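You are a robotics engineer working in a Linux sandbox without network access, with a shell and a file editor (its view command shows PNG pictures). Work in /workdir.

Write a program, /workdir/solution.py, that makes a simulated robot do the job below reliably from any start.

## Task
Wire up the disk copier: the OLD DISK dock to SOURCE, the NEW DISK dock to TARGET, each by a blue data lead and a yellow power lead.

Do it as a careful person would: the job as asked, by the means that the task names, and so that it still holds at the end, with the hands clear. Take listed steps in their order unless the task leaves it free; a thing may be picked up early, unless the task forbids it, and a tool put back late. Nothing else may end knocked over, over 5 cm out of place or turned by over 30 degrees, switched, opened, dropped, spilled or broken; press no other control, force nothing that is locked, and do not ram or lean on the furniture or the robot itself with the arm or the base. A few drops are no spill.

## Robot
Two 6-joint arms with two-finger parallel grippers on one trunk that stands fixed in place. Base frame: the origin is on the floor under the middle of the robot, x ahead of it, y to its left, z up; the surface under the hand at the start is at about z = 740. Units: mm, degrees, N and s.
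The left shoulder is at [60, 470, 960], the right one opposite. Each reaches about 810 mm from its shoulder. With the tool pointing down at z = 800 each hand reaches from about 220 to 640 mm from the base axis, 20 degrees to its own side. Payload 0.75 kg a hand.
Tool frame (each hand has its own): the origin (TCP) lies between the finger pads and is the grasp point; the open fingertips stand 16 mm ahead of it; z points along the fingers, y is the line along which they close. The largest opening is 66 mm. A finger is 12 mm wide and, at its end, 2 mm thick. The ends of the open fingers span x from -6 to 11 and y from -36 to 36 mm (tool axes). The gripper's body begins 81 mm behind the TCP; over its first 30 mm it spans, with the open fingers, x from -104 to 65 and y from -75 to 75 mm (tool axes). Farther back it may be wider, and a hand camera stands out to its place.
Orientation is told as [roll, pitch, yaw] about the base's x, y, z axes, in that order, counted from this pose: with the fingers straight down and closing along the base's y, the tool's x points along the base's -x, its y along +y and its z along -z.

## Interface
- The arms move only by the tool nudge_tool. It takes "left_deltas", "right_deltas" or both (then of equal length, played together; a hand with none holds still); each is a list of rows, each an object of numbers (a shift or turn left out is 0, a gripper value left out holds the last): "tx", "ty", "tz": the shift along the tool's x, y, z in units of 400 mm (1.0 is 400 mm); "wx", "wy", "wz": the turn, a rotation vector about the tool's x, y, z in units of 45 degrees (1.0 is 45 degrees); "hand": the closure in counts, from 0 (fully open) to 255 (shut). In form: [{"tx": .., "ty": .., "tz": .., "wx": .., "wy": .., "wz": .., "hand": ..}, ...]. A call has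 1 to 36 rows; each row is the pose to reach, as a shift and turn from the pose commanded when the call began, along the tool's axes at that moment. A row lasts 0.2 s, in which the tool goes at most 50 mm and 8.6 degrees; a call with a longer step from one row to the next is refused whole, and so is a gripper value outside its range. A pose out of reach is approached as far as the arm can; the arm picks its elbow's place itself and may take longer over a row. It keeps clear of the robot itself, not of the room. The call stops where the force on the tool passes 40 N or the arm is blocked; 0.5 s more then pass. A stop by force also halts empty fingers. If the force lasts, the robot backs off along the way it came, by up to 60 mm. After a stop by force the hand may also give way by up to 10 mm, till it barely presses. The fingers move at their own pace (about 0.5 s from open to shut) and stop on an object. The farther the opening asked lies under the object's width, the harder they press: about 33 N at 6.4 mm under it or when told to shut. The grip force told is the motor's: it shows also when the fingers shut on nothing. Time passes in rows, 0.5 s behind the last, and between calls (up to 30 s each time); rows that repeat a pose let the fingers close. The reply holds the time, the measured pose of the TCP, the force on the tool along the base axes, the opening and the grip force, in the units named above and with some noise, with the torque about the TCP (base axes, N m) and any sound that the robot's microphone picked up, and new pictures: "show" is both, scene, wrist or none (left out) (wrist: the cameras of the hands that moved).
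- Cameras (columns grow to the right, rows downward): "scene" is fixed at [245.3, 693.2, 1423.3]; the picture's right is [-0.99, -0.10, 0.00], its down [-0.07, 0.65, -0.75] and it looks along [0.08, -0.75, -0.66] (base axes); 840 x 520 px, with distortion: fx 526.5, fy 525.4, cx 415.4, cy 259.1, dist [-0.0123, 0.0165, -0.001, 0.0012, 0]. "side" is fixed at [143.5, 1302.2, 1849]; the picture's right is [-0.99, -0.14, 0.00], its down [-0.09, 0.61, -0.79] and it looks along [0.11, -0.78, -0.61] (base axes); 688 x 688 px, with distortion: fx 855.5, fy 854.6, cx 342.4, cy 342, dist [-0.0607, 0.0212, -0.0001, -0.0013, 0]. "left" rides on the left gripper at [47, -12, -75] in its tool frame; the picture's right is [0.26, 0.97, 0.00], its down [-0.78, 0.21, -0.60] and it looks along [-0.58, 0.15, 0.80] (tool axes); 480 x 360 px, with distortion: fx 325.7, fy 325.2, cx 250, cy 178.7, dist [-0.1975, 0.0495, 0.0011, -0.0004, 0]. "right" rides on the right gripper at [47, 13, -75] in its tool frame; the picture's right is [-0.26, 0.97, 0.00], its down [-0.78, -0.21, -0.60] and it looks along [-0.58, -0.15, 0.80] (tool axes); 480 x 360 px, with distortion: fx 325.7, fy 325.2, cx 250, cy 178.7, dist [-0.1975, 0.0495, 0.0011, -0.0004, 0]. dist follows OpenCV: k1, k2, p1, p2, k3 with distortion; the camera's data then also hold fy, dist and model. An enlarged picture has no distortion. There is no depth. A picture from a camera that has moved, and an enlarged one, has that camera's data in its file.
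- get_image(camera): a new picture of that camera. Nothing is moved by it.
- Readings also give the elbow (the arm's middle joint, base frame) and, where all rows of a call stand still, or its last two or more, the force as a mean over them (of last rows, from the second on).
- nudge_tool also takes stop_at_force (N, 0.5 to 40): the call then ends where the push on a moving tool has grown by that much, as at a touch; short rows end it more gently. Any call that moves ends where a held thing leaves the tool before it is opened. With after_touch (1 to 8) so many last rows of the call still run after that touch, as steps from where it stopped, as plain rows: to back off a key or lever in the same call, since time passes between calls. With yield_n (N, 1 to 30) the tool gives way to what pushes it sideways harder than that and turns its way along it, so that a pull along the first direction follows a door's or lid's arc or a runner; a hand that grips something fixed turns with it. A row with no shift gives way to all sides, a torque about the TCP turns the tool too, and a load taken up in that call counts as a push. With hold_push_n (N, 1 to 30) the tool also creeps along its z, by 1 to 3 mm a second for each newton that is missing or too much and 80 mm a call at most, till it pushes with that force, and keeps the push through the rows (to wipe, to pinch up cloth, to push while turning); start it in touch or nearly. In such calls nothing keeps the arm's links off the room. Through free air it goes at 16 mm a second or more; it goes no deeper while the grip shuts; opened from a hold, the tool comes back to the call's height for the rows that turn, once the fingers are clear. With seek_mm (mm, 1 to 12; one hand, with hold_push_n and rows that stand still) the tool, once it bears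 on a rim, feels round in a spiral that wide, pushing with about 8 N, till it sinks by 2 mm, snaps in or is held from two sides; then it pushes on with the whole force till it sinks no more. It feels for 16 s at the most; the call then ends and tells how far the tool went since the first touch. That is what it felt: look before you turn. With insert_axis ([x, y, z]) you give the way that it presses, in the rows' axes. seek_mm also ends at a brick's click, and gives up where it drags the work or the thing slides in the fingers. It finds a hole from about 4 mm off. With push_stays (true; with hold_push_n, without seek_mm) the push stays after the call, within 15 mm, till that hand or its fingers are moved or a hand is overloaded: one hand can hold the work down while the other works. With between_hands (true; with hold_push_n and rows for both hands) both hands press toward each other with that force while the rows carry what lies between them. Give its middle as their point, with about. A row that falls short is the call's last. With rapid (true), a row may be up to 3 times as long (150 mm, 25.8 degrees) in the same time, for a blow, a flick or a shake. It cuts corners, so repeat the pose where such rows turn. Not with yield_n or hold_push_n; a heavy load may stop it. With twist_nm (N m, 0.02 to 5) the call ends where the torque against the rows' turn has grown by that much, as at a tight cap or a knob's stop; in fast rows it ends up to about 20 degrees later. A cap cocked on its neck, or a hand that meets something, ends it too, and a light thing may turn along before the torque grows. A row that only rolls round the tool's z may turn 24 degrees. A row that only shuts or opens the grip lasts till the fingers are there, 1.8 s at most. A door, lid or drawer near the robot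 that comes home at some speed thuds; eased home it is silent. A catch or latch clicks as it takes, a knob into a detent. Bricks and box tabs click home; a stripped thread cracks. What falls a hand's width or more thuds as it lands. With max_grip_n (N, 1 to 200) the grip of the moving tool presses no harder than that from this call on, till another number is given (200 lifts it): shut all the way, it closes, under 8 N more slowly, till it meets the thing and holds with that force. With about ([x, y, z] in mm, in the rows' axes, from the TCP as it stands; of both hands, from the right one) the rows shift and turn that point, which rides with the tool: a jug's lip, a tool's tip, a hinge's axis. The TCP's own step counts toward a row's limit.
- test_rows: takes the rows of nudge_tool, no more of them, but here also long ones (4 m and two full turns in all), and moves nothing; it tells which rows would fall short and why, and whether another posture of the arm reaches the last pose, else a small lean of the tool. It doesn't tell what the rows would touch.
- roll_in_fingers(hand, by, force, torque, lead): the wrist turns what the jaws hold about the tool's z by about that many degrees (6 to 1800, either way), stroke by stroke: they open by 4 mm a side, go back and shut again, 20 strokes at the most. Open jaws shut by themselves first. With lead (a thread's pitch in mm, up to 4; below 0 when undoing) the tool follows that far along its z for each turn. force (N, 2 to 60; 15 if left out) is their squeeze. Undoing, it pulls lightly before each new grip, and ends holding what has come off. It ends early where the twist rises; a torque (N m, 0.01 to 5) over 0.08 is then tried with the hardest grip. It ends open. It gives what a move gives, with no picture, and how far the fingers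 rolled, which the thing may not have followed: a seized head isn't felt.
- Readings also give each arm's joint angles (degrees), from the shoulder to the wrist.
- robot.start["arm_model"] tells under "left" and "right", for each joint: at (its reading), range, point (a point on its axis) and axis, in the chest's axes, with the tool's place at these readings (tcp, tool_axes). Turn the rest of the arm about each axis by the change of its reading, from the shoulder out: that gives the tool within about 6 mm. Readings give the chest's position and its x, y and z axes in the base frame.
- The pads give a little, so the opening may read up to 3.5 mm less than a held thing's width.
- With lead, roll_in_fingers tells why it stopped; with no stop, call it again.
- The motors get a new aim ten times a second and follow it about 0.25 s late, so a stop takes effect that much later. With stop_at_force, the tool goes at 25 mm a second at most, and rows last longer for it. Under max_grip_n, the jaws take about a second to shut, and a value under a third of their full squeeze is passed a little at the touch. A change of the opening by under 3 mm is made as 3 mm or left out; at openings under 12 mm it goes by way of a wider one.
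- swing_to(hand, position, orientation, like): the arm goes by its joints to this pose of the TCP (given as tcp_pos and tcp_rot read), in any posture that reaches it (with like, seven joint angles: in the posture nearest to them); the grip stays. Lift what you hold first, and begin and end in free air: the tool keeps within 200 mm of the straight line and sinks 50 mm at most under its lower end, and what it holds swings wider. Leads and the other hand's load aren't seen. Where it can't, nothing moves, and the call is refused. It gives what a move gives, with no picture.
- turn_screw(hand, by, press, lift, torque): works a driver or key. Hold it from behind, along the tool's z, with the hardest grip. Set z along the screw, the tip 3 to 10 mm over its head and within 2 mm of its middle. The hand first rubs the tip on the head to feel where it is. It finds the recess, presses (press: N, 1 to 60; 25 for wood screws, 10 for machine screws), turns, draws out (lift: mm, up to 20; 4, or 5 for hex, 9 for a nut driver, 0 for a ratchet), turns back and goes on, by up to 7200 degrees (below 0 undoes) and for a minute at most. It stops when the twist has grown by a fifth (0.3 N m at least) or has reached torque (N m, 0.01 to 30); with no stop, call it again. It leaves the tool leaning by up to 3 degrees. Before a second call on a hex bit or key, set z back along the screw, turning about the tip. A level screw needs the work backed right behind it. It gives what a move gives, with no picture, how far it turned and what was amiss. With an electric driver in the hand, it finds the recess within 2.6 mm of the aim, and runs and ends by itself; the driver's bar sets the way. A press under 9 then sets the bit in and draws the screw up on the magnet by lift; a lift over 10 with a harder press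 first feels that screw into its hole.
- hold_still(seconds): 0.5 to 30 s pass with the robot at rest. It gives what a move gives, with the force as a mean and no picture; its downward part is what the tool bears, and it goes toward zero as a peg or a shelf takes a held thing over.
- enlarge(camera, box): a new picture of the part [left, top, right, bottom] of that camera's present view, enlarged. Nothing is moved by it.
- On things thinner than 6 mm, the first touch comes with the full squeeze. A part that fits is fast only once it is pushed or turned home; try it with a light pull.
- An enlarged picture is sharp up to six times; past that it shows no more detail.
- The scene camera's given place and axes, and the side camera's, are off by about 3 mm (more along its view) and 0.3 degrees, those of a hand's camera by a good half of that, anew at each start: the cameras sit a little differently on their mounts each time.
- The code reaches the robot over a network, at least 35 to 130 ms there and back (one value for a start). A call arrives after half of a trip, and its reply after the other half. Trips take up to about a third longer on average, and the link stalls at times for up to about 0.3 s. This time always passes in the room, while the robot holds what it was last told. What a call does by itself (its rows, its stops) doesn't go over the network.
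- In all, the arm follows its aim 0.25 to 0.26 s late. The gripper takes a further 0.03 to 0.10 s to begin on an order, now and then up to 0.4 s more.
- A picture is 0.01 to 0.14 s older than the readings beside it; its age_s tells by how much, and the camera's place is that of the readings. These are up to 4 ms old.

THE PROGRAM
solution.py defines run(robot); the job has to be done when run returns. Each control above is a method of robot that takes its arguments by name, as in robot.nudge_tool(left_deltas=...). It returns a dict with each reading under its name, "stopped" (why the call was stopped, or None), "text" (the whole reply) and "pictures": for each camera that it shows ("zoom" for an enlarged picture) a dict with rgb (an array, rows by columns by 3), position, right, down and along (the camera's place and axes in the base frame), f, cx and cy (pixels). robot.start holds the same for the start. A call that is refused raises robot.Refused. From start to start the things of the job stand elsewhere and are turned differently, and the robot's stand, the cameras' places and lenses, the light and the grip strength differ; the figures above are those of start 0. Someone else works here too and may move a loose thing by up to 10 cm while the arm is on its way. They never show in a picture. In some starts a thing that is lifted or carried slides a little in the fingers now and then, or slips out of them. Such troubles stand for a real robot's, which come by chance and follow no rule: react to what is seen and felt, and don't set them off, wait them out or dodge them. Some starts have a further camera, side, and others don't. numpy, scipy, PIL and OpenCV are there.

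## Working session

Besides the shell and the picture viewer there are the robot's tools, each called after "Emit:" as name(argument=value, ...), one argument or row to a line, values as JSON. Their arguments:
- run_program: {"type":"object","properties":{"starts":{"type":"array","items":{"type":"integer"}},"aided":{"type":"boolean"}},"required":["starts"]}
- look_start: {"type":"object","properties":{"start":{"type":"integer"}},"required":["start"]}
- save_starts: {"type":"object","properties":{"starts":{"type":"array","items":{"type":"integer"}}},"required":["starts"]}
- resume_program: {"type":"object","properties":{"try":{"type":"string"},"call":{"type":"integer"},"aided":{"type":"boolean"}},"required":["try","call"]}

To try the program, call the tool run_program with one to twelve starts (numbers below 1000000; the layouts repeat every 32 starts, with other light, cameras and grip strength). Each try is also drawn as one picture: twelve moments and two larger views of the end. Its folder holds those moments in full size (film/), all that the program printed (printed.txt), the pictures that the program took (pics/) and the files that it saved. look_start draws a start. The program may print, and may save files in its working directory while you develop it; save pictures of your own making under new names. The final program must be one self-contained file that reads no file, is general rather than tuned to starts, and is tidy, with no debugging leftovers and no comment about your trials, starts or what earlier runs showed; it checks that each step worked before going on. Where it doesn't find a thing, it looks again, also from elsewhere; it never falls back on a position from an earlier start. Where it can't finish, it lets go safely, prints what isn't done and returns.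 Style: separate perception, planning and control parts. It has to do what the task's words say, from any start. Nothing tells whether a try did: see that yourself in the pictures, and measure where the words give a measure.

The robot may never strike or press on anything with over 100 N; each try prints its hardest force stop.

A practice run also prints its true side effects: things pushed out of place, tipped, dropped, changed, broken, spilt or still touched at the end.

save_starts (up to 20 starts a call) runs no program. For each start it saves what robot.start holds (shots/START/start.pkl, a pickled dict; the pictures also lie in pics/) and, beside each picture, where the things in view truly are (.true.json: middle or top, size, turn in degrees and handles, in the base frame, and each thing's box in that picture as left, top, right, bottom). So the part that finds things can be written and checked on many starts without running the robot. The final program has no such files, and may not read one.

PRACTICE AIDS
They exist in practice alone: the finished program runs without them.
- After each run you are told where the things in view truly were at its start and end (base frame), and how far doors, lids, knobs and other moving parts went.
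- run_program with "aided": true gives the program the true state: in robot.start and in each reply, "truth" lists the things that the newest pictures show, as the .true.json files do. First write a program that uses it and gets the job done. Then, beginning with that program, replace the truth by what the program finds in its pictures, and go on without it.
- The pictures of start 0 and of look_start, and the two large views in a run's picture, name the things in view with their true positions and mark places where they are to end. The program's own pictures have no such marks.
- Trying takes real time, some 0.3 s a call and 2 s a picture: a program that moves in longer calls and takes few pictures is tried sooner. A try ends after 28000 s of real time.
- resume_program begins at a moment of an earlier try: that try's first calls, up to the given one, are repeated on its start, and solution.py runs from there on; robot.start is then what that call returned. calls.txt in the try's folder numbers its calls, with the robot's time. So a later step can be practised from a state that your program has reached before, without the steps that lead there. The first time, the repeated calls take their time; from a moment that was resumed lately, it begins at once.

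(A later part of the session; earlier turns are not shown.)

```bash
cd /workdir && cat src/g_planning.py
```

```text
# ======================================================================================
# Planning
# ======================================================================================

SIDES = {"left": 1, "right": -1}
ENTRY_DISTANCE = 100.0


def other_side(side):
    return next(other for other in SIDES if other != side)


def backed(tool, distance):
    """A tool's pose drawn back along its fingers."""
    return tool.shifted(-tool.R[:, 2] * distance)


def hold_pose(kind, lean, shift, flipped=False):
    """A plug's pose in the axes of a tool whose fingertips nearly reach its underside, shift mm ahead of its middle."""
    tool = tool_pose([0, 0, 0], lean, np.pi * flipped)
    tips = tool([(-6, 0, 16), (8, 0, 16)])
    tool.p = EX * (shift - tips[:, 0].mean()) - EZ * (PLUGS[kind].height / 2 - 1.2 + tips[:, 2].min())
    return tool.inverse()


def grip_frame(plug):
    """The frame by which the fingers take a loose plug: rolled with it as far as the table leaves them room."""
    shape, roll = PLUGS[plug.kind], plug.roll
    if plug.kind == "power" or plug.on_edge:
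        roll = wrapped(4 * roll) / 4
    height, reach = max(plug.pose.p[2] - TABLE_Z, shape.height / 2), shape.width / 2 + 8
    follow = np.clip(abs(roll) - 5 * DEG, 0, np.arcsin(min((height - 3) / reach, 0.55)))
    raised = max(0.0, reach * np.sin(follow) + shape.height / 2 - height)
    along = plug.pose.R[:, 0]
    across = unit(np.cross(EZ, along))
    level = Pose(np.c_[along, across, np.cross(along, across)], plug.pose.p)
    return level @ Pose(turn(EX * follow * np.sign(roll))) @ Pose(p=EZ * raised)


def pinched(hold):
    """A plug's pose in the tool's axes once the pads have centred and squared it."""
    along, across = unit(hold.R[:, 0] * [1, 0, 1]), EY * np.sign(hold.R[1, 1])
    return Pose(np.c_[along, across, np.cross(along, across)], hold.p * [1, 0, 1])


def clutter_cost(tool, opening, width, obstacles):
    """How badly the fingers would meet other things on their way in and as they shut: 0 if clear, 1 at a touch."""
    x, y, z = tool.inverse()(obstacles[:, :3]).T
    radius, firmness = obstacles[:, 3:].T
    height = np.clip(16 - z, 0, 75)
    free = np.maximum(z - 16 + 3, width / 2 + 2 - np.abs(y))
    tips = np.maximum.reduce([free, np.abs(x - 1) - 7, np.abs(y) - opening / 2 - 2])
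    wedges = np.maximum.reduce([free, np.abs(x - 1) - 7 - 0.3 * height,
                                np.abs(y) - opening / 2 - 2 - np.minimum(0.47 * height, 27)])
    costs = [weight * np.clip(1 - (gap - radius) / 3.5, 0, 2.5)
             for gap, weight in ((tips, np.maximum(firmness, 1)), (wedges, firmness))]
    return float(np.max(costs, initial=0.0))


def link_of(label):
    return next(link for link in LINKS if label in link)


def mate(label):
    """The label of the socket that is to be joined to this one."""
    return next(other for other in link_of(label) if other != label)


def strain(label, tail, other_tail):
    """How ill a lead lies with the end meant for a socket here: looped over itself, or dragged and twisted."""
    to_its_side = (tail[1] - other_tail[1]) * (1 if label == link_of(label)[0] else -1)
    return np.clip((100 - to_its_side) / 50, 0, 2) + np.clip((np.hypot(*(tail - other_tail)[:2]) - 255) / 40, 0, 2.5)


def hanging_cord(first, last):
    """Seen from above, a cord between two sockets: the farther apart they are, the sooner it bends inward."""
    wide = np.clip((np.linalg.norm(last - first) - 140) / 100, 0, 1)
    straight, inward, depth = EX * (125 - 83 * wide), (last - first) * 0.165 * wide, EX * 136
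    points = np.array([first, first - straight, first - depth + inward, last - depth - inward, last - straight, last])
    t = np.linspace(0, 1, 50)[:, None, None]
    while points.shape[-2] > 1:
        points = points[..., :-1, :] * (1 - t) + points[..., 1:, :] * t
    return points[:, 0]


@dataclass
class Step:
    """A plug, the socket it is meant for, the hand and hold for it, and maybe a spot on the table that it goes to first."""
    cost: float
    plug: Plug
    label: str
    side: str
    hold: Pose
    opening: float
    spot: Pose = None


class Planner:
    """Chooses the next step from what lies on the table and from what has been tried."""

    SOCKET_LEANS = np.radians([26, 31, 21, 16, 36])
    MOVING_LEANS = np.radians([20, 5, 35, -10, -25])
    EASY = 0.9

    def __init__(self, world):
        self.world = world
        self.failed_grasps = []
        self.moves = Counter()
        self.hand = hand_points(24.0)

    def note_move(self, step):
        self.moves.update([(step.label, step.plug.kind)] + [step.plug.kind] * step.plug.on_edge)

    def note_failure(self, step):
        self.failed_grasps.append(grip_frame(step.plug) @ step.hold.inverse())

    def reach_cost(self, side, *tools):
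        """How awkward these poses are for an arm, and the ways between them; infinite beyond its reach."""
        model, cost = self.world.kinematics[side], 0.0
        joints = model.zero
        between = [a.moved(a.twist_to(b) * share) for a, b in zip(tools, tools[1:]) for share in (1 / 3, 2 / 3, 1)]
        for tool in [tools[0], *between]:
            joints = model.inverse(tool, joints)
            elbow, roll, wrist = joints[2:5] / DEG
            if (np.linalg.norm(model.forward(joints)[0].p - tool.p) > 1 or elbow < 24 or wrist < 7 or abs(roll) > 120
                    or (joints != model.within_range(joints, 6 * DEG)).any()):
                return np.inf
            cost = max(cost, (45 - elbow) / 40, (20 - wrist) / 40)
        return cost

    def reachable(self, side, tool):
        """The pose, shifted toward the arm's own side as far as its reach needs."""
        poses = (tool.shifted(EY * SIDES[side] * shift) for shift in range(0, 200, 15))
        return next((pose for pose in poses if self.reach_cost(side, pose) < 0.3), tool)

    def clearance(self, tool):
        """How far the hand stays from the boxes and the disks, and its body from the table."""
        gaps = [tool(self.hand[self.hand[:, 2] < -60])[:, 2].min() - TABLE_Z - 8]
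        for name, blocks in BLOCKS.items():
            u, v, out = (self.world.face(name).inverse() @ tool)(self.hand).T
            gaps += [np.maximum.reduce([out + near, -out - far, np.abs(u) - half, v - height]).min()
                     for near, far, half, height in blocks]
        return min(gaps)

    def socket_cost(self, side, label, kind, hold):
        """How well a plug held in this way can be pushed home by this arm."""
        tool = self.world.seat(label, kind) @ hold.inverse()
        clearance = self.clearance(tool)
        if clearance < 1.5:
            return np.inf
        room_to_swivel = self.clearance(self.world.seat(label, kind) @ Pose(turn(EY * 4 * DEG)) @ hold.inverse())
        return self.reach_cost(side, tool) + max(0.0, (5 - clearance) / 10) + 0.2 * (room_to_swivel < 2)

    def socket_hold(self, side, label, kind):
        """The best hold for an arm on a plug that is in a socket."""
        holds = [hold_pose(kind, lean, 0) for lean in self.SOCKET_LEANS]
        return min(holds, key=lambda hold: self.socket_cost(side, label, kind, hold))

    def other_viewpoint(self, side, tool):
        """A pose from which the hand's camera sees what lies before the fingers from the side."""
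        poses = [backed(tool, distance) @ Pose(turn(EZ * roll * DEG)) for distance in (25, 60) for roll in (85, -85, 50, -50)]
        return next((pose for pose in poses if self.clearance(pose) > 15 and self.reach_cost(side, tool, pose) < np.inf),
                    backed(tool, 60))

    def _grasps(self, plug, obstacles, leans, shifts, flips):
        """Holds, tool poses and openings for a plug where it lies, the least hindered first."""
        width, frame, grasps = PLUGS[plug.kind].width, grip_frame(plug), []
        obstacles = obstacles[np.linalg.norm(obstacles[:, :3] - plug.pose.p, axis=1) < 110]
        for flipped, (rank, lean), shift in itertools.product(flips, enumerate(leans), shifts):
            hold = hold_pose(plug.kind, lean, shift, flipped)
            tool = frame @ hold.inverse()
            cost, opening = min((clutter_cost(tool, width + room, width, obstacles) + (18 - room) / 30, width + room)
                                for room in (18, 12, 7))
            cost += 0.06 * rank + 0.04 * abs(shift - shifts[0]) + 0.2 * flipped + self._failure_cost(tool)
            if all(self.clearance(backed(tool, distance)) > 4 for distance in (0, 50, ENTRY_DISTANCE)):
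                grasps.append((cost, hold, tool, opening))
        return sorted(grasps, key=lambda grasp: grasp[0])

    def _failure_cost(self, tool):
        """A grasp that is like one which has failed costs more."""
        twists = [tool.twist_to(other) for other in self.failed_grasps]
        return sum(0.8 * np.exp(-np.sum((twist[:3] / 6) ** 2) - np.sum((twist[3:] / 0.25) ** 2)) for twist in twists)

    def _seated_tail(self, label, kind):
        return self.world.seat(label, kind)(PLUGS[kind].tail)

    def _direct_step(self, plug, label, layout):
        """The best way to take a plug straight to a socket, or None."""
        if plug.on_edge:
            return None
        best = None
        for cost, hold, tool, opening in self._grasps(plug, layout.obstacles(plug), self.SOCKET_LEANS,
                                                      (2.5, 0, -3, -6), [False]):
            if best is not None and cost >= best.cost:
                break
            goal = self.world.socket(label, plug.kind).shifted(-EX * 60) @ hold.inverse()
            for side in SIDES:
                total = cost + self.socket_cost(side, label, plug.kind, hold)
                if total < np.inf:
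                    total += self.reach_cost(side, tool, backed(tool, ENTRY_DISTANCE), goal)
                if total < (np.inf if best is None else best.cost):
                    best = Step(total, plug, label, side, hold, opening)
        return best

    def _strains(self, plug, label, tail):
        """How ill a lead would lie with this plug's tail here: at once, and after its other end is plugged in."""
        later = 0.0 if plug.partner.socket else strain(mate(label), self._seated_tail(mate(label), plug.kind), tail)
        return strain(label, tail, plug.partner.tail) + later

    def _spots(self, plug, label, layout):
        """Clear places on the table from which a plug can go straight to a socket, with their costs, best first."""
        shape, socket, spots = PLUGS[plug.kind], self.world.socket(label, plug.kind), []
        obstacles, hold = layout.obstacles(plug, own_cord=False), hold_pose(plug.kind, self.SOCKET_LEANS[0], 2.5)
        for back, y, heading in itertools.product((80, 105, 130, 155), range(-240, 241, 20), (0, -35, 35, -70, 70)):
            spot = Pose(turn(EZ * heading * DEG), [self.world.front - back, socket.p[1] + y, TABLE_Z + shape.height / 2])
            tail = spot(shape.tail)
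            crowding = np.linalg.norm(obstacles[:, None, :2] - spot(np.outer([-20, 0, 20], EX))[:, :2], axis=2)
            cost = (np.clip((30 - crowding.min(initial=np.inf)) / 12, 0, 3) + self._strains(plug, label, tail)
                    + abs(y) / 1500 + abs(heading) / 500 + abs(wrapped(heading * DEG - plug.heading)) / 20)
            taut = plug.partner.socket and np.linalg.norm(tail - plug.partner.tail) > 0.85 * CORD_LENGTH
            if abs(spot.p[1] - self.world.face("copier").p[1]) < 330 and not taut:
                spots.append((cost, spot))
        sides = [side for side in SIDES if self.socket_cost(side, label, plug.kind, hold) < np.inf]
        spots = (item for item in sorted(spots, key=lambda item: item[0])
                 if any(self.reach_cost(side, item[1] @ hold.inverse()) < 0.2 for side in sides))
        return list(itertools.islice(spots, 40))

    def _first_reached(self, spots, plug, side, tool, hold):
        """The best of the spots that a hand can carry a plug to; one held on edge is let go half tipped over."""
        tipping = (-1) ** self.moves[plug.kind]
        tips = [Pose(turn(EX * sign * 45 * DEG), EZ * 10) for sign in (tipping, -tipping)] if plug.on_edge else [Pose()]
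        for tip, (cost, spot) in itertools.product(tips, spots):
            goal = spot @ tip @ hold.inverse()
            if self.clearance(goal) > 5 and self.reach_cost(side, tool, goal) < 0.45:
                return cost, spot @ tip
        return None, None

    def spot_for(self, step, layout, tool, hold):
        """Where a hand should put the plug of a step that it can't finish, or None."""
        return self._first_reached(self._spots(step.plug, step.label, layout), step.plug, step.side, tool, hold)[1]

    def _moving_step(self, plug, label, layout):
        """The best way to lay a plug down where it is handier, or None."""
        grasps = self._grasps(plug, layout.obstacles(plug), self.MOVING_LEANS, (0, 5, -5, 10, -10, -14), [False, True])
        spots, best = self._spots(plug, label, layout), None
        for (cost, hold, tool, opening), side in itertools.product(grasps[:40] if spots else [], SIDES):
            cost += 0.7 + 0.5 * self.moves[label, plug.kind]
            if best is not None and cost + spots[0][0] > best.cost - 0.2:
                break
            if self.reach_cost(side, tool, backed(tool, ENTRY_DISTANCE)) < 0.45:
                spot_cost, spot = self._first_reached(spots, plug, side, tool, hold)
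                if spot is not None and (best is None or cost + spot_cost < best.cost):
                    best = Step(cost + spot_cost, plug, label, side, hold, opening, spot)
        return best

    def step_for(self, plug, label, layout):
        """The best step toward getting this plug into this socket, or None."""
        direct = self._direct_step(plug, label, layout)
        handy = direct is not None and direct.cost < self.EASY
        if direct is not None and not plug.partner.socket:
            direct.cost += strain(label, self._seated_tail(label, plug.kind), plug.partner.tail)
        moving = None if handy and direct.cost < self.EASY else self._moving_step(plug, label, layout)
        if handy and moving is not None:
            tails = plug.tail, moving.spot(PLUGS[plug.kind].tail)
            if self._strains(plug, label, tails[1]) > self._strains(plug, label, tails[0]) - 0.15:
                return direct
        return min(filter(None, (direct, moving)), key=lambda step: step.cost, default=None)

    def _lead_for(self, layout, link, kind):
        """The lead that is begun in these sockets, or else the free one that lies on their side."""
        leads, outward = layout.leads(kind), 1 if link == LINKS[0] else -1
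        seated = [plug for plug in layout.plugs if plug.kind == kind and plug.socket in link]
        if seated:
            return next((lead for lead in leads if seated[0] in lead and
                         all(plug.socket in (*link, None) for plug in lead) and len(seated) == 1), None)
        free = [lead for lead in leads[::outward] if not any(plug.socket for plug in lead)]
        if free and (len(leads) == 2 or outward * (free[0][0].pose.p + free[0][1].pose.p
                                                   - 2 * self.world.face("copier").p)[1] > 160):
            return free[0]
        return None

    def _opening_cost(self, layout, lead, link):
        """What speaks against beginning this lead now: others that lie on it, and plugs that its cord would cover."""
        cord = hanging_cord(*(self._seated_tail(label, lead[0].kind) for label in link))
        distances = [np.linalg.norm((cord[:, None] - plug.pose(np.outer([-20, 0, 15], EX)))[..., :2], axis=2).min()
                     for plug in layout.plugs if not plug.socket and plug not in lead]
        covering = 1.5 * np.clip((30 - np.array(distances)) / 20, 0, 1).sum()
        return 1.5 + covering + 2.5 * sum(plug in lead for plug in layout.buried)

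    def next_step(self, layout, near_link):
        """The best step of all, or None. A lead that is begun comes first, and then those of the nearer link."""
        wishes = []
        for link, kind in itertools.product(LINKS, PLUGS):
            lead = self._lead_for(layout, link, kind) or []
            loose = [plug for plug in lead if not plug.socket]
            if len(loose) == 1:
                wishes.append((0.0, loose[0], mate(loose[0].partner.socket)))
            elif loose:
                cost = self._opening_cost(layout, lead, link) + 0.8 * (link != near_link)
                wishes += [(cost, plug, label) for plug, label in zip(lead, link)]
        best = None
        for cost, plug, label in sorted(wishes, key=lambda wish: wish[0]):
            step = self.step_for(plug, label, layout) if best is None or cost < best.cost else None
            if step is not None and (best is None or step.cost + cost < best.cost):
                best = replace(step, cost=step.cost + cost)
        return best

    def undoing_step(self, layout):
        """A step that pulls out a plug whose lead can't join the right two sockets from there, or None."""
        seated = {(plug.socket, plug.kind): plug for plug in layout.plugs if plug.socket and plug.partner}
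        for (label, kind), plug in sorted(seated.items(), key=lambda item: "DISK" in item[0][0]):
            wrong = plug.partner.socket not in (None, mate(label))
            if (wrong or seated.get((mate(label), kind), plug.partner) is not plug.partner) and not layout.doubt[kind]:
                side = self.side_for(label, kind)
                hold = self.socket_hold(side, label, kind)
                step = Step(0.0, plug, mate(plug.partner.socket) if wrong else label, side, hold, PLUGS[kind].width + 14)
                step.spot = self.spot_for(step, layout, plug.pose @ hold.inverse(), hold)
                if step.spot is not None:
                    return step
        return None

    def side_for(self, label, kind):
        """The arm that reaches a socket best."""
        return "left" if self.world.socket(label, kind).p[1] > 0 else "right"
```

```bash
cd /workdir && cat src/h_control.py src/i_skills.py
```

```text
# ======================================================================================
# Control: one arm
# ======================================================================================

class Setback(Exception):
    """A step that didn't work out; the robot lets go, looks again and plans anew."""


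class Arm:
    """Moves one hand to true poses, allowing for the errors of its readings and the friction of its joints."""

    # How far each joint trails its command when it turns, how far it sags, and its stiffness (N mm per radian).
    FRICTION = np.radians([0.28, 0.85, 0.65, 0.22, 0.35, 0.4])
    SAG = np.radians([0, -0.35, 0.15, 0, -0.1, 0])
    STIFFNESS = np.array([1250, 4600, 4000, 1100, 2200, 500]) / DEG
    # The first joint gives no more torque once it trails by about this much.
    MOST_LEAD = 6.8 * DEG

    def __init__(self, robot, world, side):
        self.robot, self.world, self.side = robot, world, side
        self.model = world.kinematics[side]
        self._read(robot.start)
        self.command, self.command_known, self.settled = self.read_tool, True, True
        picture = robot.start["pictures"][side]
        self.mount = self.given_mount = self.read_tool.inverse() @ self._camera_pose(picture)
        self.lens = self.view(picture)
        self.calibrate(self.lens)

    @staticmethod
    def _camera_pose(picture):
        return Pose(squared_up(np.transpose([picture[k] for k in ("right", "down", "along")])), picture["position"])

    def _read(self, reply):
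        self.reply = reply
        self.read_tool = Pose.from_reading(reply[self.side + "_tcp_pos"], reply[self.side + "_tcp_rot"])
        self.joints = self.model.fit(self.read_tool, reply[self.side + "_joint angles"])
        self.opening = reply[self.side + "_grip_width"]
        self.force = np.array(reply[self.side + "_ft_force"])

    @property
    def tool(self):
        """Where the tool truly is."""
        return self.read_tool.moved(self.world.error(self.side, self.joints))

    def view(self, picture):
        read_tool = self._camera_pose(picture) @ self.given_mount.inverse()
        return View(picture, self.side, self.joints, read_tool, self.mount)

    @property
    def calibrated(self):
        return self.mount is not self.given_mount

    def calibrate(self, view):
        """Finds where the camera truly sits on the hand, if the open fingertips stand out in this picture."""
        self.mount = self.lens.mount = locate_camera(view) or self.mount

    def settle(self):
        """Waits till the soft joints have stopped creeping, so that a picture agrees with the readings."""
        if not self.settled:
            self._read(self.robot.hold_still(seconds=0.7))
            self.settled = True

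    def look(self):
        return self.view(self.robot.get_image(camera=self.side)["pictures"][self.side])

    def zoom(self, point, radius):
        """An enlarged picture round a point given in the tool's axes."""
        seen = self.mount.inverse()(point)
        half = np.clip(radius * self.lens.K[0, 0] / np.linalg.norm(seen), 30, 170) * np.array([4 / 3, 1])
        middle = np.clip(self.lens.pixels(seen), half, [self.lens.width, self.lens.height] - half)
        box = [int(edge) for edge in (*(middle - half), *(middle + half))]
        return self.view(self.robot.enlarge(camera=self.side, box=box)["pictures"]["zoom"])

    def joints_for(self, pose):
        """The joint readings at which the tool truly has this pose."""
        joints = self.model.inverse(pose, self.joints)
        for _ in range(2):
            joints = self.model.inverse(pose.moved(-self.world.error(self.side, joints)), joints)
        return joints

    def _play(self, commands, pace, opening=None, **options):
        """Plays the commanded poses, cut into rows of at most pace mm; tells whether they ran to their end."""
        poses, last = [], self.command
        for command in commands:
            twist = last.twist_to(command)
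            count = max(1, int(np.ceil(max(np.linalg.norm(twist[:3]) / pace, np.linalg.norm(twist[3:]) / (7 * DEG)))))
            poses += [last.moved(twist * (i + 1) / count) for i in range(count)]
            last = command
        for first in range(0, len(poses), 36):
            rows = []
            for pose in poses[first:first + 36]:
                local = self.command.inverse() @ pose
                row = dict(zip(("tx", "ty", "tz", "wx", "wy", "wz"),
                               np.r_[local.p / 400, turn_vector(local.R) / (45 * DEG)].tolist()))
                if opening is not None:
                    row["hand"] = round(255 * (1 - opening / FULL_OPENING))
                rows.append(row)
            self._read(self.robot.nudge_tool(**{self.side + "_deltas": rows}, **options))
            self.command, self.settled = pose, False
            if self.reply["stopped"]:
                self.command, self.command_known = self.read_tool, True
                return False
            if "out of reach" in self.reply["text"]:
                self.command_known = False
        return True

    def renew_command(self):
        """In free air: tells the arm its pose outright, if a row that fell short has left its command unknown."""
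        if not self.command_known:
            pose = self.read_tool
            position, orientation = pose.reading()
            self._read(self.robot.swing_to(hand=self.side, position=position, orientation=orientation,
                                           like=self.reply[self.side + "_joint angles"]))
            self.command, self.command_known = pose, True

    def _lead(self, joints, before):
        """By how much the command has to lead joints that come from the angles before."""
        return self.SAG + self.FRICTION * np.tanh((joints - before) / (0.1 * DEG))

    def _command(self, pose, before):
        """The command that brings the tool from the joint angles before to a true pose."""
        joints = self.joints_for(pose)
        return self.model.forward(self.model.within_range(joints + self._lead(joints, before), 1.5 * DEG))[0]

    def move(self, *poses, pace=40.0, opening=None):
        """Goes through true poses along straight lines."""
        befores = [self.joints] + [self.joints_for(pose) for pose in poses]
        if not self._play([self._command(pose, before) for pose, before in zip(poses, befores)], pace, opening):
            raise Setback(self.reply["stopped"])

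    def travel(self, pose, pace=40.0, opening=None):
        """Goes along a straight line through free air, turning the hand the way round that its joints allow."""
        start, change = self.tool.p, self.model.inverse(pose, self.model.zero) - self.joints
        between = [Pose(self.model.forward(self.joints + change * share)[0].R, start + (pose.p - start) * share)
                   for share in (1 / 3, 2 / 3) if np.linalg.norm(self.tool.twist_to(pose)[3:]) > 60 * DEG
                   or np.abs(change).max() > np.pi]
        self.move(*between, pose, pace=pace, opening=opening)

    def approach(self, pose, run_up, opening=None):
        """Comes to a pose from run_up before it, always in the same way, so that it always errs alike."""
        start = pose.shifted(run_up)
        first, last = self._command(start, self.joints_for(pose)), self._command(pose, self.joints_for(start))
        steps = [first.moved(first.twist_to(last) * share) for share in (0.25, 0.5, 0.75, 1, 1)]
        self._play([first] * 3 + steps, 30.0, opening)

    def rehearse(self, pose, run_up, tolerance, tries, opening=None):
        """Repeats an approach until it ends near enough; returns the twist that makes up for its error."""
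        trim = np.zeros(6)
        for attempt in range(tries):
            self.approach(pose.moved(trim), run_up, opening)
            error = pose.twist_to(self.tool)
            if self.reply["stopped"] or np.linalg.norm(error[:3]) > 15:
                raise Setback("the hand is held back")
            trim -= error * (0.7 if attempt else 1.0)
            if np.linalg.norm(np.cross(error[:3], unit(run_up))) < tolerance:
                break
        return trim

    def push(self, pose, force, point):
        """Holds the tool at a pose and presses at a point of it, with as much sideways as the first joint needs."""
        joints = self.joints_for(pose)
        lead = self._lead(joints, self.joints_for(pose.shifted(-10 * unit(force))))
        jacobian = carried_twist(pose.p, pose(point))[:3] @ self.model.forward(joints)[1]
        give = jacobian.T / self.STIFFNESS[:, None]
        lead = lead + give @ force
        sideways = (np.clip(lead[0], -self.MOST_LEAD, self.MOST_LEAD) - lead[0]) / give[0, 1]
        self._play([self.model.forward(joints + lead + give[:, 1] * sideways)[0]] * 2, 15.0)

    def rest(self):
        """Stops pressing on anything."""
        self._play([self.model.forward(self.joints + self.SAG)[0]] * 2, 30.0)

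    def grip(self, opening, **options):
        self._play([self.command] * 2, 40.0, opening, **options)

    def heard(self, sound):
        return any(line.startswith("heard") and sound in line for line in self.reply["text"].splitlines())


# ======================================================================================
# Control: handling one plug
# ======================================================================================

class Handler:
    """Takes one plug with one hand and plugs it in or lays it down, checking each stage."""

    RUN_UP = 16.0
    # Where to aim, across and up from the socket's middle, at each new touch.
    AIMS = [(0, 0), (0, 0), (0, 1.1), (0, -1.1), (1.1, 0), (-1.1, 0), (1.3, 1.6), (-1.3, 1.6), (1.3, -1.6), (-1.3, -1.6)]
    # The rising push (N), and how deep the nose has to be after each (mm) if it has found the hole.
    PUSHES = [(4, 1.3), (9, 2.0), (14, 2.8), (18, 3.2), (22, 3.5), (26, 3.5), (30, 3.5), (33, 3.5)]
    ENTERED_DEPTH = 4.5
    HOME_GAP = 1.3

    def __init__(self, arm, planner, kind):
        self.arm, self.world, self.planner = arm, arm.world, planner
        self.kind, self.shape = kind, PLUGS[kind]
        # The plug's pose in the tool's axes: as it was taken, and as it was last seen.
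        self.first_hold = self.hold = None
        self.carrying = False

    @property
    def holding(self):
        diagonal = np.hypot(self.shape.width, self.shape.height)
        return self.hold is not None and self.shape.height - 3.5 < self.arm.opening < diagonal

    @property
    def tip(self):
        """The held plug's tip in the tool's axes."""
        return self.hold @ Pose(p=self.shape.tip)

    def _shot_of(self, pose, radius):
        """An enlarged shot of a plug."""
        self.arm.settle()
        return self.world.shot(self.arm.zoom(self.arm.tool.inverse()(pose(-4 * EX)), radius))

    def examine(self, step, eye):
        """Measures a loose plug's pose from near by; tells whether it lies as the step supposes."""
        plug, tool = step.plug, grip_frame(step.plug) @ step.hold.inverse()
        self.arm.travel(backed(tool, ENTRY_DISTANCE), opening=36)
        self.arm.move(backed(tool, 45), pace=25)
        shot = self._shot_of(plug.pose, 30)
        pose = locate_loose_plug(shot, plug)
        if pose is None:
            shots = [self._shot_of(plug.pose, 42)]
            self.arm.move(self.planner.other_viewpoint(self.arm.side, backed(tool, 45)), opening=FULL_OPENING)
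            pose = search_loose_plug(shots + [self._shot_of(plug.pose, 42)], plug, eye)
            self.arm.move(backed(tool, ENTRY_DISTANCE), opening=36)
        if pose is None:
            raise Setback("the plug isn't where it was")
        was_on_edge, plug.pose = plug.on_edge, pose
        change = tool.twist_to(grip_frame(plug) @ step.hold.inverse())
        return np.linalg.norm(change[:3]) < 10 and np.linalg.norm(change[3:]) < 14 * DEG and plug.on_edge == was_on_edge

    def _close_on(self, frame, middle, hold, opening):
        """Shuts the fingers on a plug that has its middle here, coming to it as to one with this frame."""
        tool = frame @ hold.inverse()
        run_up = -tool.R[:, 2] * self.RUN_UP
        trim = self.arm.rehearse(backed(tool, self.RUN_UP), run_up, 1.0 + (opening - self.shape.width) / 15, 4, opening)
        self.arm.approach(tool.moved(trim), run_up)
        shortfall = tool.p - self.arm.tool.p
        if np.linalg.norm(shortfall) > 5.5:
            raise Setback("something is in the fingers' way")
        if shortfall @ tool.R[:, 2] > 1.5:
            self.arm.rest()
        self.arm.grip(0)
        self.first_hold = self.hold = pinched(self.arm.tool.inverse() @ Pose(frame.R, middle))
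        if not self.holding:
            raise Setback("the fingers didn't shut on the plug")

    def _sits_square(self):
        return -3.5 < self.arm.opening - self.shape.width < -0.4

    def _square_up(self):
        """Rocks a plug that is caught by its corners, under a light grip, so that it settles between the pads."""
        plug = self.arm.tool @ self.hold
        self.arm.grip(0, max_grip_n=3)
        try:
            self.arm.move(*(plug @ Pose(turn(EX * angle * DEG)) @ self.hold.inverse() for angle in (9, -9, 6, -6, 0)))
        finally:
            self.arm.grip(0, max_grip_n=200)

    def pick_up(self, step):
        plug = step.plug
        self._close_on(grip_frame(plug), plug.pose.p, step.hold, step.opening)
        if step.spot is None and not self._sits_square():
            self._square_up()
        self.carrying = True
        self.arm.move(backed(self.arm.tool, ENTRY_DISTANCE), pace=20)
        if not self.holding:
            raise Setback("the plug has slipped out")

    def pull_out(self, step):
        """Draws a plug out of the socket that it is in."""
        label = step.plug.socket
        gap = self.gap(label)
        if gap is None:
            raise Setback("the plug isn't in its socket")
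        pose = self.world.seat(label, self.kind) @ Pose(p=-gap * EX)
        self._close_on(pose, pose.p, step.hold, step.opening)
        self._withdraw(label)
        self.carrying = True

    def _release(self):
        self.hold, self.carrying = None, False
        self.arm.grip(min(max(self.arm.opening, self.shape.width) + 12, FULL_OPENING))

    def lay_down(self, spot):
        tool = spot.shifted(EZ) @ self.hold.inverse()
        if self.arm.tool.p[2] < TABLE_Z + 75 and self.arm.tool.p[0] > self.world.front - 50:
            self.arm.move(self.arm.tool.shifted(-20 * EX), pace=15)
        self.arm.travel(backed(tool, ENTRY_DISTANCE), pace=25)
        self.arm.move(backed(tool, 20), pace=20)
        self.arm.move(tool.moved(-backed(tool, 20).twist_to(self.arm.tool)), pace=8)
        self._release()
        self.arm.move(backed(self.arm.tool, ENTRY_DISTANCE), pace=25)

    def _measure_hold(self):
        if not self.holding:
            raise Setback("the plug has slipped out")
        hold = locate_held_plug(self.arm.zoom(self.hold(-3 * EX), 20), self.kind, self.first_hold)
        if hold is None or not self._sits_square():
            raise Setback("the plug sits askew in the fingers")
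        self.hold = hold

    def _find_socket(self, label):
        """Corrects a socket's place by a new picture of the face that it is in."""
        name = face_with(label)
        self.arm.settle()
        if name not in self.world.observe(self.arm.look()):
            self.world.doubted.add(name)
            raise Setback(f"the {name} isn't where it was")

    def _sight(self, label):
        """Finds the socket and the held plug anew; returns the tool's pose with the plug's tip at the mouth."""
        self._find_socket(label)
        self._measure_hold()
        if self.planner.socket_cost(self.arm.side, label, self.kind, self.hold) == np.inf:
            raise Setback("held like this, the plug can't go in")
        return self.world.socket(label, self.kind) @ self.tip.inverse()

    def _depth(self, label):
        """Where the held plug's tip is, in the axes of a socket's mouth."""
        return (self.world.socket(label, self.kind).inverse() @ self.arm.tool)(self.tip.p)

    def _push_home(self, label, tool, pushes):
        """Pushes ever harder along the socket till the plug snaps in or bottoms out; false if it hasn't entered."""
        inward = self.world.socket(label, self.kind).R[:, 0]
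        for force, least_depth in pushes:
            self.arm.push(tool.shifted(inward * max(self._depth(label)[0], 3)), inward * force, self.tip.p)
            depth = self._depth(label)[0]
            if self.arm.heard("snap") or depth > self.shape.nose_length + 1.5:
                return True
            if depth < least_depth or not self.holding:
                return False
        return depth > self.ENTERED_DEPTH

    def _withdraw(self, label):
        """Draws the held plug straight out of a socket."""
        outward = -self.world.socket(label, self.kind).R[:, 0]
        self.arm.rest()
        for force in (6, 12, 17, 21, 25, 28, 31):
            if self._depth(label)[0] > 2.5 and self.holding:
                self.arm.push(self.arm.tool, outward * force, self.tip.p)
        self.arm.rest()
        if self._depth(label)[0] > 2.5:
            self.carrying = False
            raise Setback("the plug is stuck in the socket")

    def plug_in(self, label):
        socket = self.world.socket(label, self.kind)
        inward, run_up = socket.R[:, 0], -socket.R[:, 0] * self.RUN_UP
        self._measure_hold()
        self.arm.travel((socket @ self.tip.inverse()).shifted(38 * EZ - 50 * inward), pace=25)
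        self._measure_hold()
        self.arm.move((socket @ self.tip.inverse()).shifted(-26 * inward), pace=15)
        trim = self.arm.rehearse(self._sight(label).shifted(-7 * inward), run_up, 0.8, 5)
        for aim in self.AIMS:
            tool = self._sight(label).shifted(socket.R[:, 1:] @ aim)
            self.arm.approach(tool.shifted(3 * inward).moved(trim), run_up)
            miss = socket.R[:, 1:] @ (self._depth(label)[1:] - aim)
            if self._push_home(label, tool.moved(trim), self.PUSHES):
                return self._leave_in_socket()
            self._withdraw(label)
            trim[:3] -= 0.7 * miss
            self.arm.approach(tool.shifted(-7 * inward).moved(trim), run_up)
        raise Setback("the plug doesn't find the socket")

    def _leave_in_socket(self):
        self.arm.rest()
        self._release()
        self.arm.move(backed(self.arm.tool, 45), pace=15)

    def gap(self, label):
        """Looks from near by how far a plug stands out of its socket; None if it isn't in it."""
        hold = self.planner.socket_hold(self.arm.side, label, self.kind)
        self.arm.travel(backed(self.world.seat(label, self.kind) @ hold.inverse(), 45), opening=FULL_OPENING)
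        self._find_socket(label)
        seat = self.world.seat(label, self.kind)
        return gap_to_seat(self._shot_of(seat, 24), self.kind, seat)

    def make_sure(self, label):
        """Pushes a plug home again if it stands out; tells whether it is home now."""
        for attempt in range(4):
            gap = self.gap(label)
            if gap is None or gap < self.HOME_GAP or attempt == 3:
                return gap is not None and gap < self.HOME_GAP
            pose = self.world.seat(label, self.kind) @ Pose(p=-gap * EX)
            self._close_on(pose, pose.p, self.planner.socket_hold(self.arm.side, label, self.kind), self.shape.width + 14)
            self._push_home(label, self.world.socket(label, self.kind) @ self.tip.inverse(),
                            [(force, -5) for force, _ in self.PUSHES[2:]])
            self._leave_in_socket()

    def recover(self, step=None, layout=None):
        """After a setback: lays a plug that is carried on a clear spot, and draws the hand clear."""
        self.arm.rest()
        with suppress(Setback):
            if self.carrying and self.holding:
                spot = self.planner.spot_for(step, layout, self.arm.tool, self.hold)
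                self.lay_down(spot or grip_frame(step.plug))
        self.arm.rest()
        self._release()
        with suppress(Setback):
            self.arm.move(backed(self.arm.tool, max(0.0, TABLE_Z + 110 - self.arm.tool.p[2])), pace=20)
```

```bash
cd /workdir && cat src/j_job.py dev/hooks.py dev/dbg.py; cat tools/ev.sh tools/lg.sh; cat tools/sub.py
```

```text
# ======================================================================================
# The job
# ======================================================================================

class Job:
    """Finds the boxes, then looks, plans and moves one plug at a time until all four leads are home."""

    ROUNDS = 60
    # The places from which the left hand looks over the table (the right one opposite), and its swings there.
    EYES = [(280, 90, 1110), (330, 150, 1080), (240, 60, 1060)]
    SWINGS = np.radians([22, 0, -26, -50])
    NEAR_LINKS = dict(zip(SIDES, LINKS))

    def __init__(self, robot):
        self.robot = robot
        self.world = World({side: Kinematics(robot.start, side) for side in SIDES})
        self.arms = {side: Arm(robot, self.world, side) for side in SIDES}
        self.planner = Planner(self.world)
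        self.parked = set()
        self.layout = None
        # The links and kinds that are seen to be joined by one lead, and the sockets whose plugs are seen to be home.
        self.wired, self.home = set(), set()

    def lift(self, side):
        arm = self.arms[side]
        if arm.tool.p[2] < TABLE_Z + 140:
            arm.move(backed(arm.tool, 60))

    def park(self, side):
        if side not in self.parked:
            self.lift(side)
            self.arms[side].travel(tool_pose([300, 400 * SIDES[side], TABLE_Z + 280]), opening=FULL_OPENING)
            self.parked.add(side)

    def take_turn(self, side):
        """Gives one arm the table to itself."""
        self.park(other_side(side))
        self.parked.discard(side)
        return self.arms[side]

    def survey(self, side):
        """Finds the copier and the dock on this side by their print, and learns the arm's errors from them."""
        arm, sign, world = self.take_turn(side), SIDES[side], self.world
        self.lift(side)
        for x, y in ((330, 200), (300, 100), (300, 300)):
            if not arm.calibrated:
                arm.travel(tool_pose([x, sign * y, TABLE_Z + 200], -15 * DEG), opening=FULL_OPENING)
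                arm.calibrate(arm.look())
        names = []
        for faces, places in ((["old dock", "new dock"], (250, 340, 160)), (["copier"], (40, 130, -30))):
            for x, y in itertools.product((350, 300, 390), places):
                arm.travel(self.planner.reachable(side, tool_pose([x, sign * y, TABLE_Z + 150], 20 * DEG)), opening=FULL_OPENING)
                arm.settle()
                name = world.discover(arm.look(), faces)
                if name is not None:
                    names.append(name)
                    break
        for name in reversed(names):
            for offset, lean, yaw in (((-95, 45, 65), 25, -15), ((-110, 5, 105), 12, 20)):
                place = world.face(name).p + np.multiply(offset, [1, sign, 1])
                arm.move(self.planner.reachable(side, tool_pose(place, lean * DEG, sign * yaw * DEG)))
                arm.settle()
                world.observe(arm.look())

    def look_over_table(self, side, eye):
        """Maps the leads from one point, and notes which are in their sockets."""
        arm, sign, views = self.take_turn(side), SIDES[side], []
        turns = [turn(EX * sign * swing) @ tool_pose([0, 0, 0], -20 * DEG).R for swing in self.SWINGS]
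        poses = [Pose(axes, np.multiply(eye, [1, sign, 1]) - axes @ arm.mount.p) for axes in turns]
        self.lift(side)
        for pose in poses:
            arm.travel(pose, opening=FULL_OPENING)
            views.append(arm.look())
        self.layout = Layout(TableMap([self.world.shot(view) for view in views]), self.world, self.layout)
        for crossing in self.layout.crossings():
            self.layout.buried.append(self._lower_lead(arm, poses, crossing))
        arm.renew_command()
        near, filled = self.NEAR_LINKS[side], {(plug.socket, plug.kind) for plug in self.layout.plugs}
        self.home -= {(label, kind) for label in near for kind in PLUGS} - filled
        self.wired = {(link, kind) for link, kind in self.wired if link != near} | self.layout.wired()

    def _lower_lead(self, arm, poses, crossing):
        """A plug of the lead that lies below at a crossing."""
        first, second = crossing.plugs
        if first.kind != second.kind:
            return second if self.layout.first_shows_whole(crossing) else first
        arm.move(max(poses, key=lambda pose: room_in_view(arm.lens, (pose @ arm.mount).inverse()(crossing.point))))
        shot = self.world.shot(arm.zoom(arm.tool.inverse()(crossing.point), 14))
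        return second if first_is_on_top(shot, first.kind, crossing.point, crossing.ways) else first

    def _handler(self, side, kind):
        return Handler(self.take_turn(side), self.planner, kind)

    def carry_out(self, step):
        plug, handler = step.plug, self._handler(step.side, step.plug.kind)
        try:
            if plug.socket:
                handler.pull_out(step)
            else:
                for revisions in itertools.count():
                    if handler.examine(step, self.layout.table.eye):
                        break
                    revised = self.planner.step_for(plug, step.label, self.layout)
                    if revised is None or revisions == 2:
                        raise Setback("the plug lies out of the fingers' reach")
                    step, handler = revised, self._handler(revised.side, plug.kind)
                handler.pick_up(step)
            if step.spot is not None:
                self.planner.note_move(step)
                handler.lay_down(step.spot)
            else:
                handler.plug_in(step.label)
                if handler.make_sure(step.label):
                    self.home.add((step.label, plug.kind))
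        except Setback as setback:
            print(f"Trying again: {setback}")
            self.planner.note_failure(step)
            handler.recover(step, self.layout)

    def check_all(self):
        """Looks at each plug from near by, and pushes home any that stands out."""
        self.home = set()
        for label, kind in sorted(SOCKETS, key=lambda socket: self.world.socket(*socket).p[1]):
            handler = self._handler(self.planner.side_for(label, kind), kind)
            try:
                if handler.make_sure(label):
                    self.home.add((label, kind))
            except Setback:
                handler.recover()
        self.wired = {(link, kind) for link, kind in self.wired if all((label, kind) in self.home for label in link)}

    def work(self):
        side, came_for_step, fruitless = "left", False, 0
        for _ in range(self.ROUNDS):
            if self.world.doubted:
                self.world.forget_doubted()
                for each in reversed(SIDES):
                    self.survey(each)
            if self.world.doubted or fruitless > 8:
                return
            self.look_over_table(side, self.EYES[fruitless % len(self.EYES)])
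            if len(self.wired) == len(LINKS) * len(PLUGS):
                self.check_all()
                if not self.undone():
                    return
                fruitless += 1
                continue
            step = self.planner.next_step(self.layout, self.NEAR_LINKS[side])
            if step is None and fruitless >= 3:
                step = self.planner.undoing_step(self.layout)
            if step is None or (self.layout.doubt[step.plug.kind] and step.plug.partner.socket and fruitless < 2):
                fruitless += 1
                if step is None and fruitless % 2:
                    side = other_side(side)
            elif step.label not in self.NEAR_LINKS[side] and not came_for_step:
                side, came_for_step = other_side(side), True
            else:
                self.carry_out(step)
                side = next(each for each, link in self.NEAR_LINKS.items() if step.label in link)
                came_for_step, fruitless = False, 0

    def undone(self):
        return [f"{kind} lead between {link[0]} and {link[1]}" for link in LINKS for kind in PLUGS
                if (link, kind) not in self.wired or any((label, kind) not in self.home for label in link)]


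def run(robot):
    job = Job(robot)
    try:
        job.work()
    except (Setback, robot.Refused) as trouble:
        print(f"Stopping: {trouble}")
    for side in SIDES:
        with suppress(Setback, robot.Refused):
            job.park(side)
    undone = job.undone()
    print("Not done: " + "; ".join(undone) if undone else "All four leads are plugged in.")
import time as _time
LOG=open('log.txt','w');ROB=[None]
def log(*a): print(len(ROB[0].log)-1,*a,file=LOG,flush=True)
def extra(o): return [l for l in o['text'].split('\n') if not l.startswith(('left_','right_','chest','clock','stops so','left joints allow','right joints allow'))]
def hook(owner,name,after):
    f=owner[name] if isinstance(owner,dict) else getattr(owner,name)
    def g(*a,**k):
        r=f(*a,**k);after(r,*a,**k);return r
    if isinstance(owner,dict): owner[name]=g
    else: setattr(owner,name,g)
def ang(H): return np.round(turn_vector(H.R@turn(EY*np.pi))/DEG,1)
G=globals();SHARE=[0];SUM=[]
def _bf(r,*a,**k): SHARE[0]=round(r[1],2)
hook(G,'best_fit',_bf)
def _ll(r,shot,plug):
    keep('loose',n=len(ROB[0].log)-1,view=shot[0],cam=shot[1],kind=plug.kind,prior=plug.pose,pose=r);log('  loose',SHARE[0],r and r.p-plug.pose.p,r and turn_vector(plug.pose.R.T@r.R)/DEG)
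hook(G,'locate_loose_plug',_ll)
def _sl(r,shots,plug,eye):
    keep('search',n=len(ROB[0].log)-1,views=[s[0] for s in shots],cams=[s[1] for s in shots],kind=plug.kind,prior=plug.pose,eye=eye,pose=r);log('  SEARCH',SHARE[0],r and r.p-plug.pose.p,r and turn_vector(plug.pose.R.T@r.R)/DEG)
hook(G,'search_loose_plug',_sl)
def _ft(r,shot,kind,point,ways):
    keep('cross',n=len(ROB[0].log)-1,view=shot[0],cam=shot[1],kind=kind,point=point,ways=ways,first=r)
hook(G,'first_is_on_top',_ft)
hook(Job,'_lower_lead',lambda r,s,arm,poses,c:log('  CROSS',c.point.round(),'lower',r.kind,r.pose.p.round()))
hook(Handler,'_square_up',lambda r,s:log('  SQUARED',s.arm.opening))
def _lh(r,v,kind,hold):
    keep('held',n=len(ROB[0].log)-1,view=v,kind=kind,prior=hold,pose=r);log('  held',SHARE[0],r and r.p,r and ang(r))
hook(G,'locate_held_plug',_lh)
def _gs(r,shot,kind,seat):
    keep('gap',n=len(ROB[0].log)-1,view=shot[0],cam=shot[1],kind=kind,seat=seat,gap=r);log('  gap',SHARE[0],kind,r and round(r,2))
hook(G,'gap_to_seat',_gs)
hook(TableMap,'__init__',lambda r,s,shots:setattr(s,'src',([x[0] for x in shots],[x[1] for x in shots])))
def _ly(r,s,table,world,earlier=None):
    keep('map',n=len(ROB[0].log)-1,views=table.src[0],cams=table.src[1],state=world.state.copy(),cov=world.covariance.copy(),lj=world.last_joints.copy())
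    log('MAP',table.src[0][0].side,s.choices,len(s.strays),[(p.kind[0],int(p.pose.p[0]),int(p.pose.p[1]),round(p.heading/DEG),round(p.score,2)) for p in s.plugs if not p.socket])
hook(Layout,'__init__',_ly)
def st(r): return r and (round(float(r.cost),2),r.plug.kind,r.plug.pose.p.round(),round(r.plug.roll/DEG),r.side,r.label,r.spot and (r.spot.p.round(),round(np.arctan2(r.spot.R[1,0],r.spot.R[0,0])/DEG)),r.hold.p.round(1),ang(r.hold)[1],r.opening)
hook(Planner,'next_step',lambda r,s,lay,near:log('STEP',st(r)))
hook(Planner,'undoing_step',lambda r,s,lay:log('UNDO',st(r)))
def _pu(r,s,step): log('  PICKED',st(step));SUM.append(step.plug.kind[0]+('move' if step.spot else step.label)[0])
hook(Handler,'pick_up',_pu)
hook(World,'discover',lambda r,s,v,n:log('discover',v.side,r,r and s.face(r).p))
hook(World,'observe',lambda r,s,v:log('  obs',r,tw(s.error(v.side,v.joints))))
hook(Arm,'rehearse',lambda r,s,pose,*a,**k:log('  rehearsed',tw(pose.twist_to(s.tool))[:3],'trim',tw(r),'q',(s.joints/DEG).round()))
hook(Arm,'grip',lambda r,s,o,**k:o==0 and not k and log('  grip',s.opening,s.reply[s.side+'_gripper_force'],s.force))
def _pl(r,s,*a,**k):
    if extra(s.reply): log('  !',extra(s.reply))
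hook(Arm,'_play',_pl)
_ph=Handler._push_home
def _ph2(s,label,tool,pushes):
    tr=[s._depth(label).round(1).tolist()];p=s.arm.push
    def push(pose,F,pt): p(pose,F,pt);tr.append((round(np.linalg.norm(F)),round(s._depth(label)[0],1),round(-s.arm.force[0])))
    s.arm.push=push
    try: r=_ph(s,label,tool,pushes)
    finally: del s.arm.push
    log('  PUSH',s.arm.side,label,s.kind,r,str(tr).replace('np.float64',''),'end',s._depth(label),s.arm.force);SUM.append('' if r else 'x');return r
Handler._push_home=_ph2
_print=print
def print(*a,**k):
    if 'file' not in k: log('SAY',*a)
    _print(*a,**k)
_run=run
def run(robot):
    ROB[0]=robot=Rec(robot);t=_time.time()
    try: _run(robot)
    finally: dump(robot);_print(' '.join(filter(None,SUM)),'real %d s'%(_time.time()-t))
import pickle
np.set_printoptions(precision=2,suppress=True,linewidth=200)
class Rec:
    def __init__(s,r): s.r=r;s.start=r.start;s.Refused=r.Refused;s.log=[('start',{},r.start)]
    def __getattr__(s,n):
        def f(**k):
            o=getattr(s.r,n)(**k);s.log.append((n,k,o));return o
        return f
KEEP=[]
def keep(tag,**k): KEEP.append(dict(tag=tag,**k))
def plain(x):
    if isinstance(x,Pose): return ('Pose',x.R,x.p)
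    if isinstance(x,View): return ('View',{k:plain(v) for k,v in x.__dict__.items() if k in ('rgb','K','dist','side','joints','read_tool','mount')})
    if isinstance(x,dict): return {k:plain(v) for k,v in x.items()}
    if isinstance(x,list): return [plain(v) for v in x]
    return x
def dump(robot):
    pickle.dump(plain(KEEP),open('keep.pkl','wb'))
    pickle.dump([(n,k,{a:b for a,b in o.items() if a!='pictures'}) for n,k,o in robot.log],open('calls.pkl','wb'))
def tw(t): return np.r_[t[:3],t[3:]/DEG]
# events only
sh /workdir/tools/lg.sh $1 ${2:-0-9999} "obs|rehearsed|gap|held (1.0|0.[89])|MAP|heard: snap|PICKED|discover|grip (14.[6-9]|9.[7-9])|loose (1.0|0.9)|PUSH.*True|CROSS"
grep -v -E "${3:-obs|rehearsed|gap 1.0|held (1.0|0.[89])|MAP|heard: snap}" /workdir/runs/$1/log.txt | sed -e 's/np.float64//g; s/array//g; s/, (\([-0-9.]*\)), /,\1,/g; s/  */ /g; s/; the commanded pose is now the measured one//' | awk -v r="${2:-0-9999}" 'BEGIN{split(r,a,"-")} $1>=a[1] && $1<=a[2]' | cut -c1-200
def sub(p,*pairs):
    s=open(p).read()
    for a,b in pairs:
        assert s.count(a)==1,(p,a,s.count(a));s=s.replace(a,b)
    open(p,'w').write(s)
def between(p,a,b):
    s=open(p).read();return s[s.index(a):s.index(b,s.index(a))]
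```

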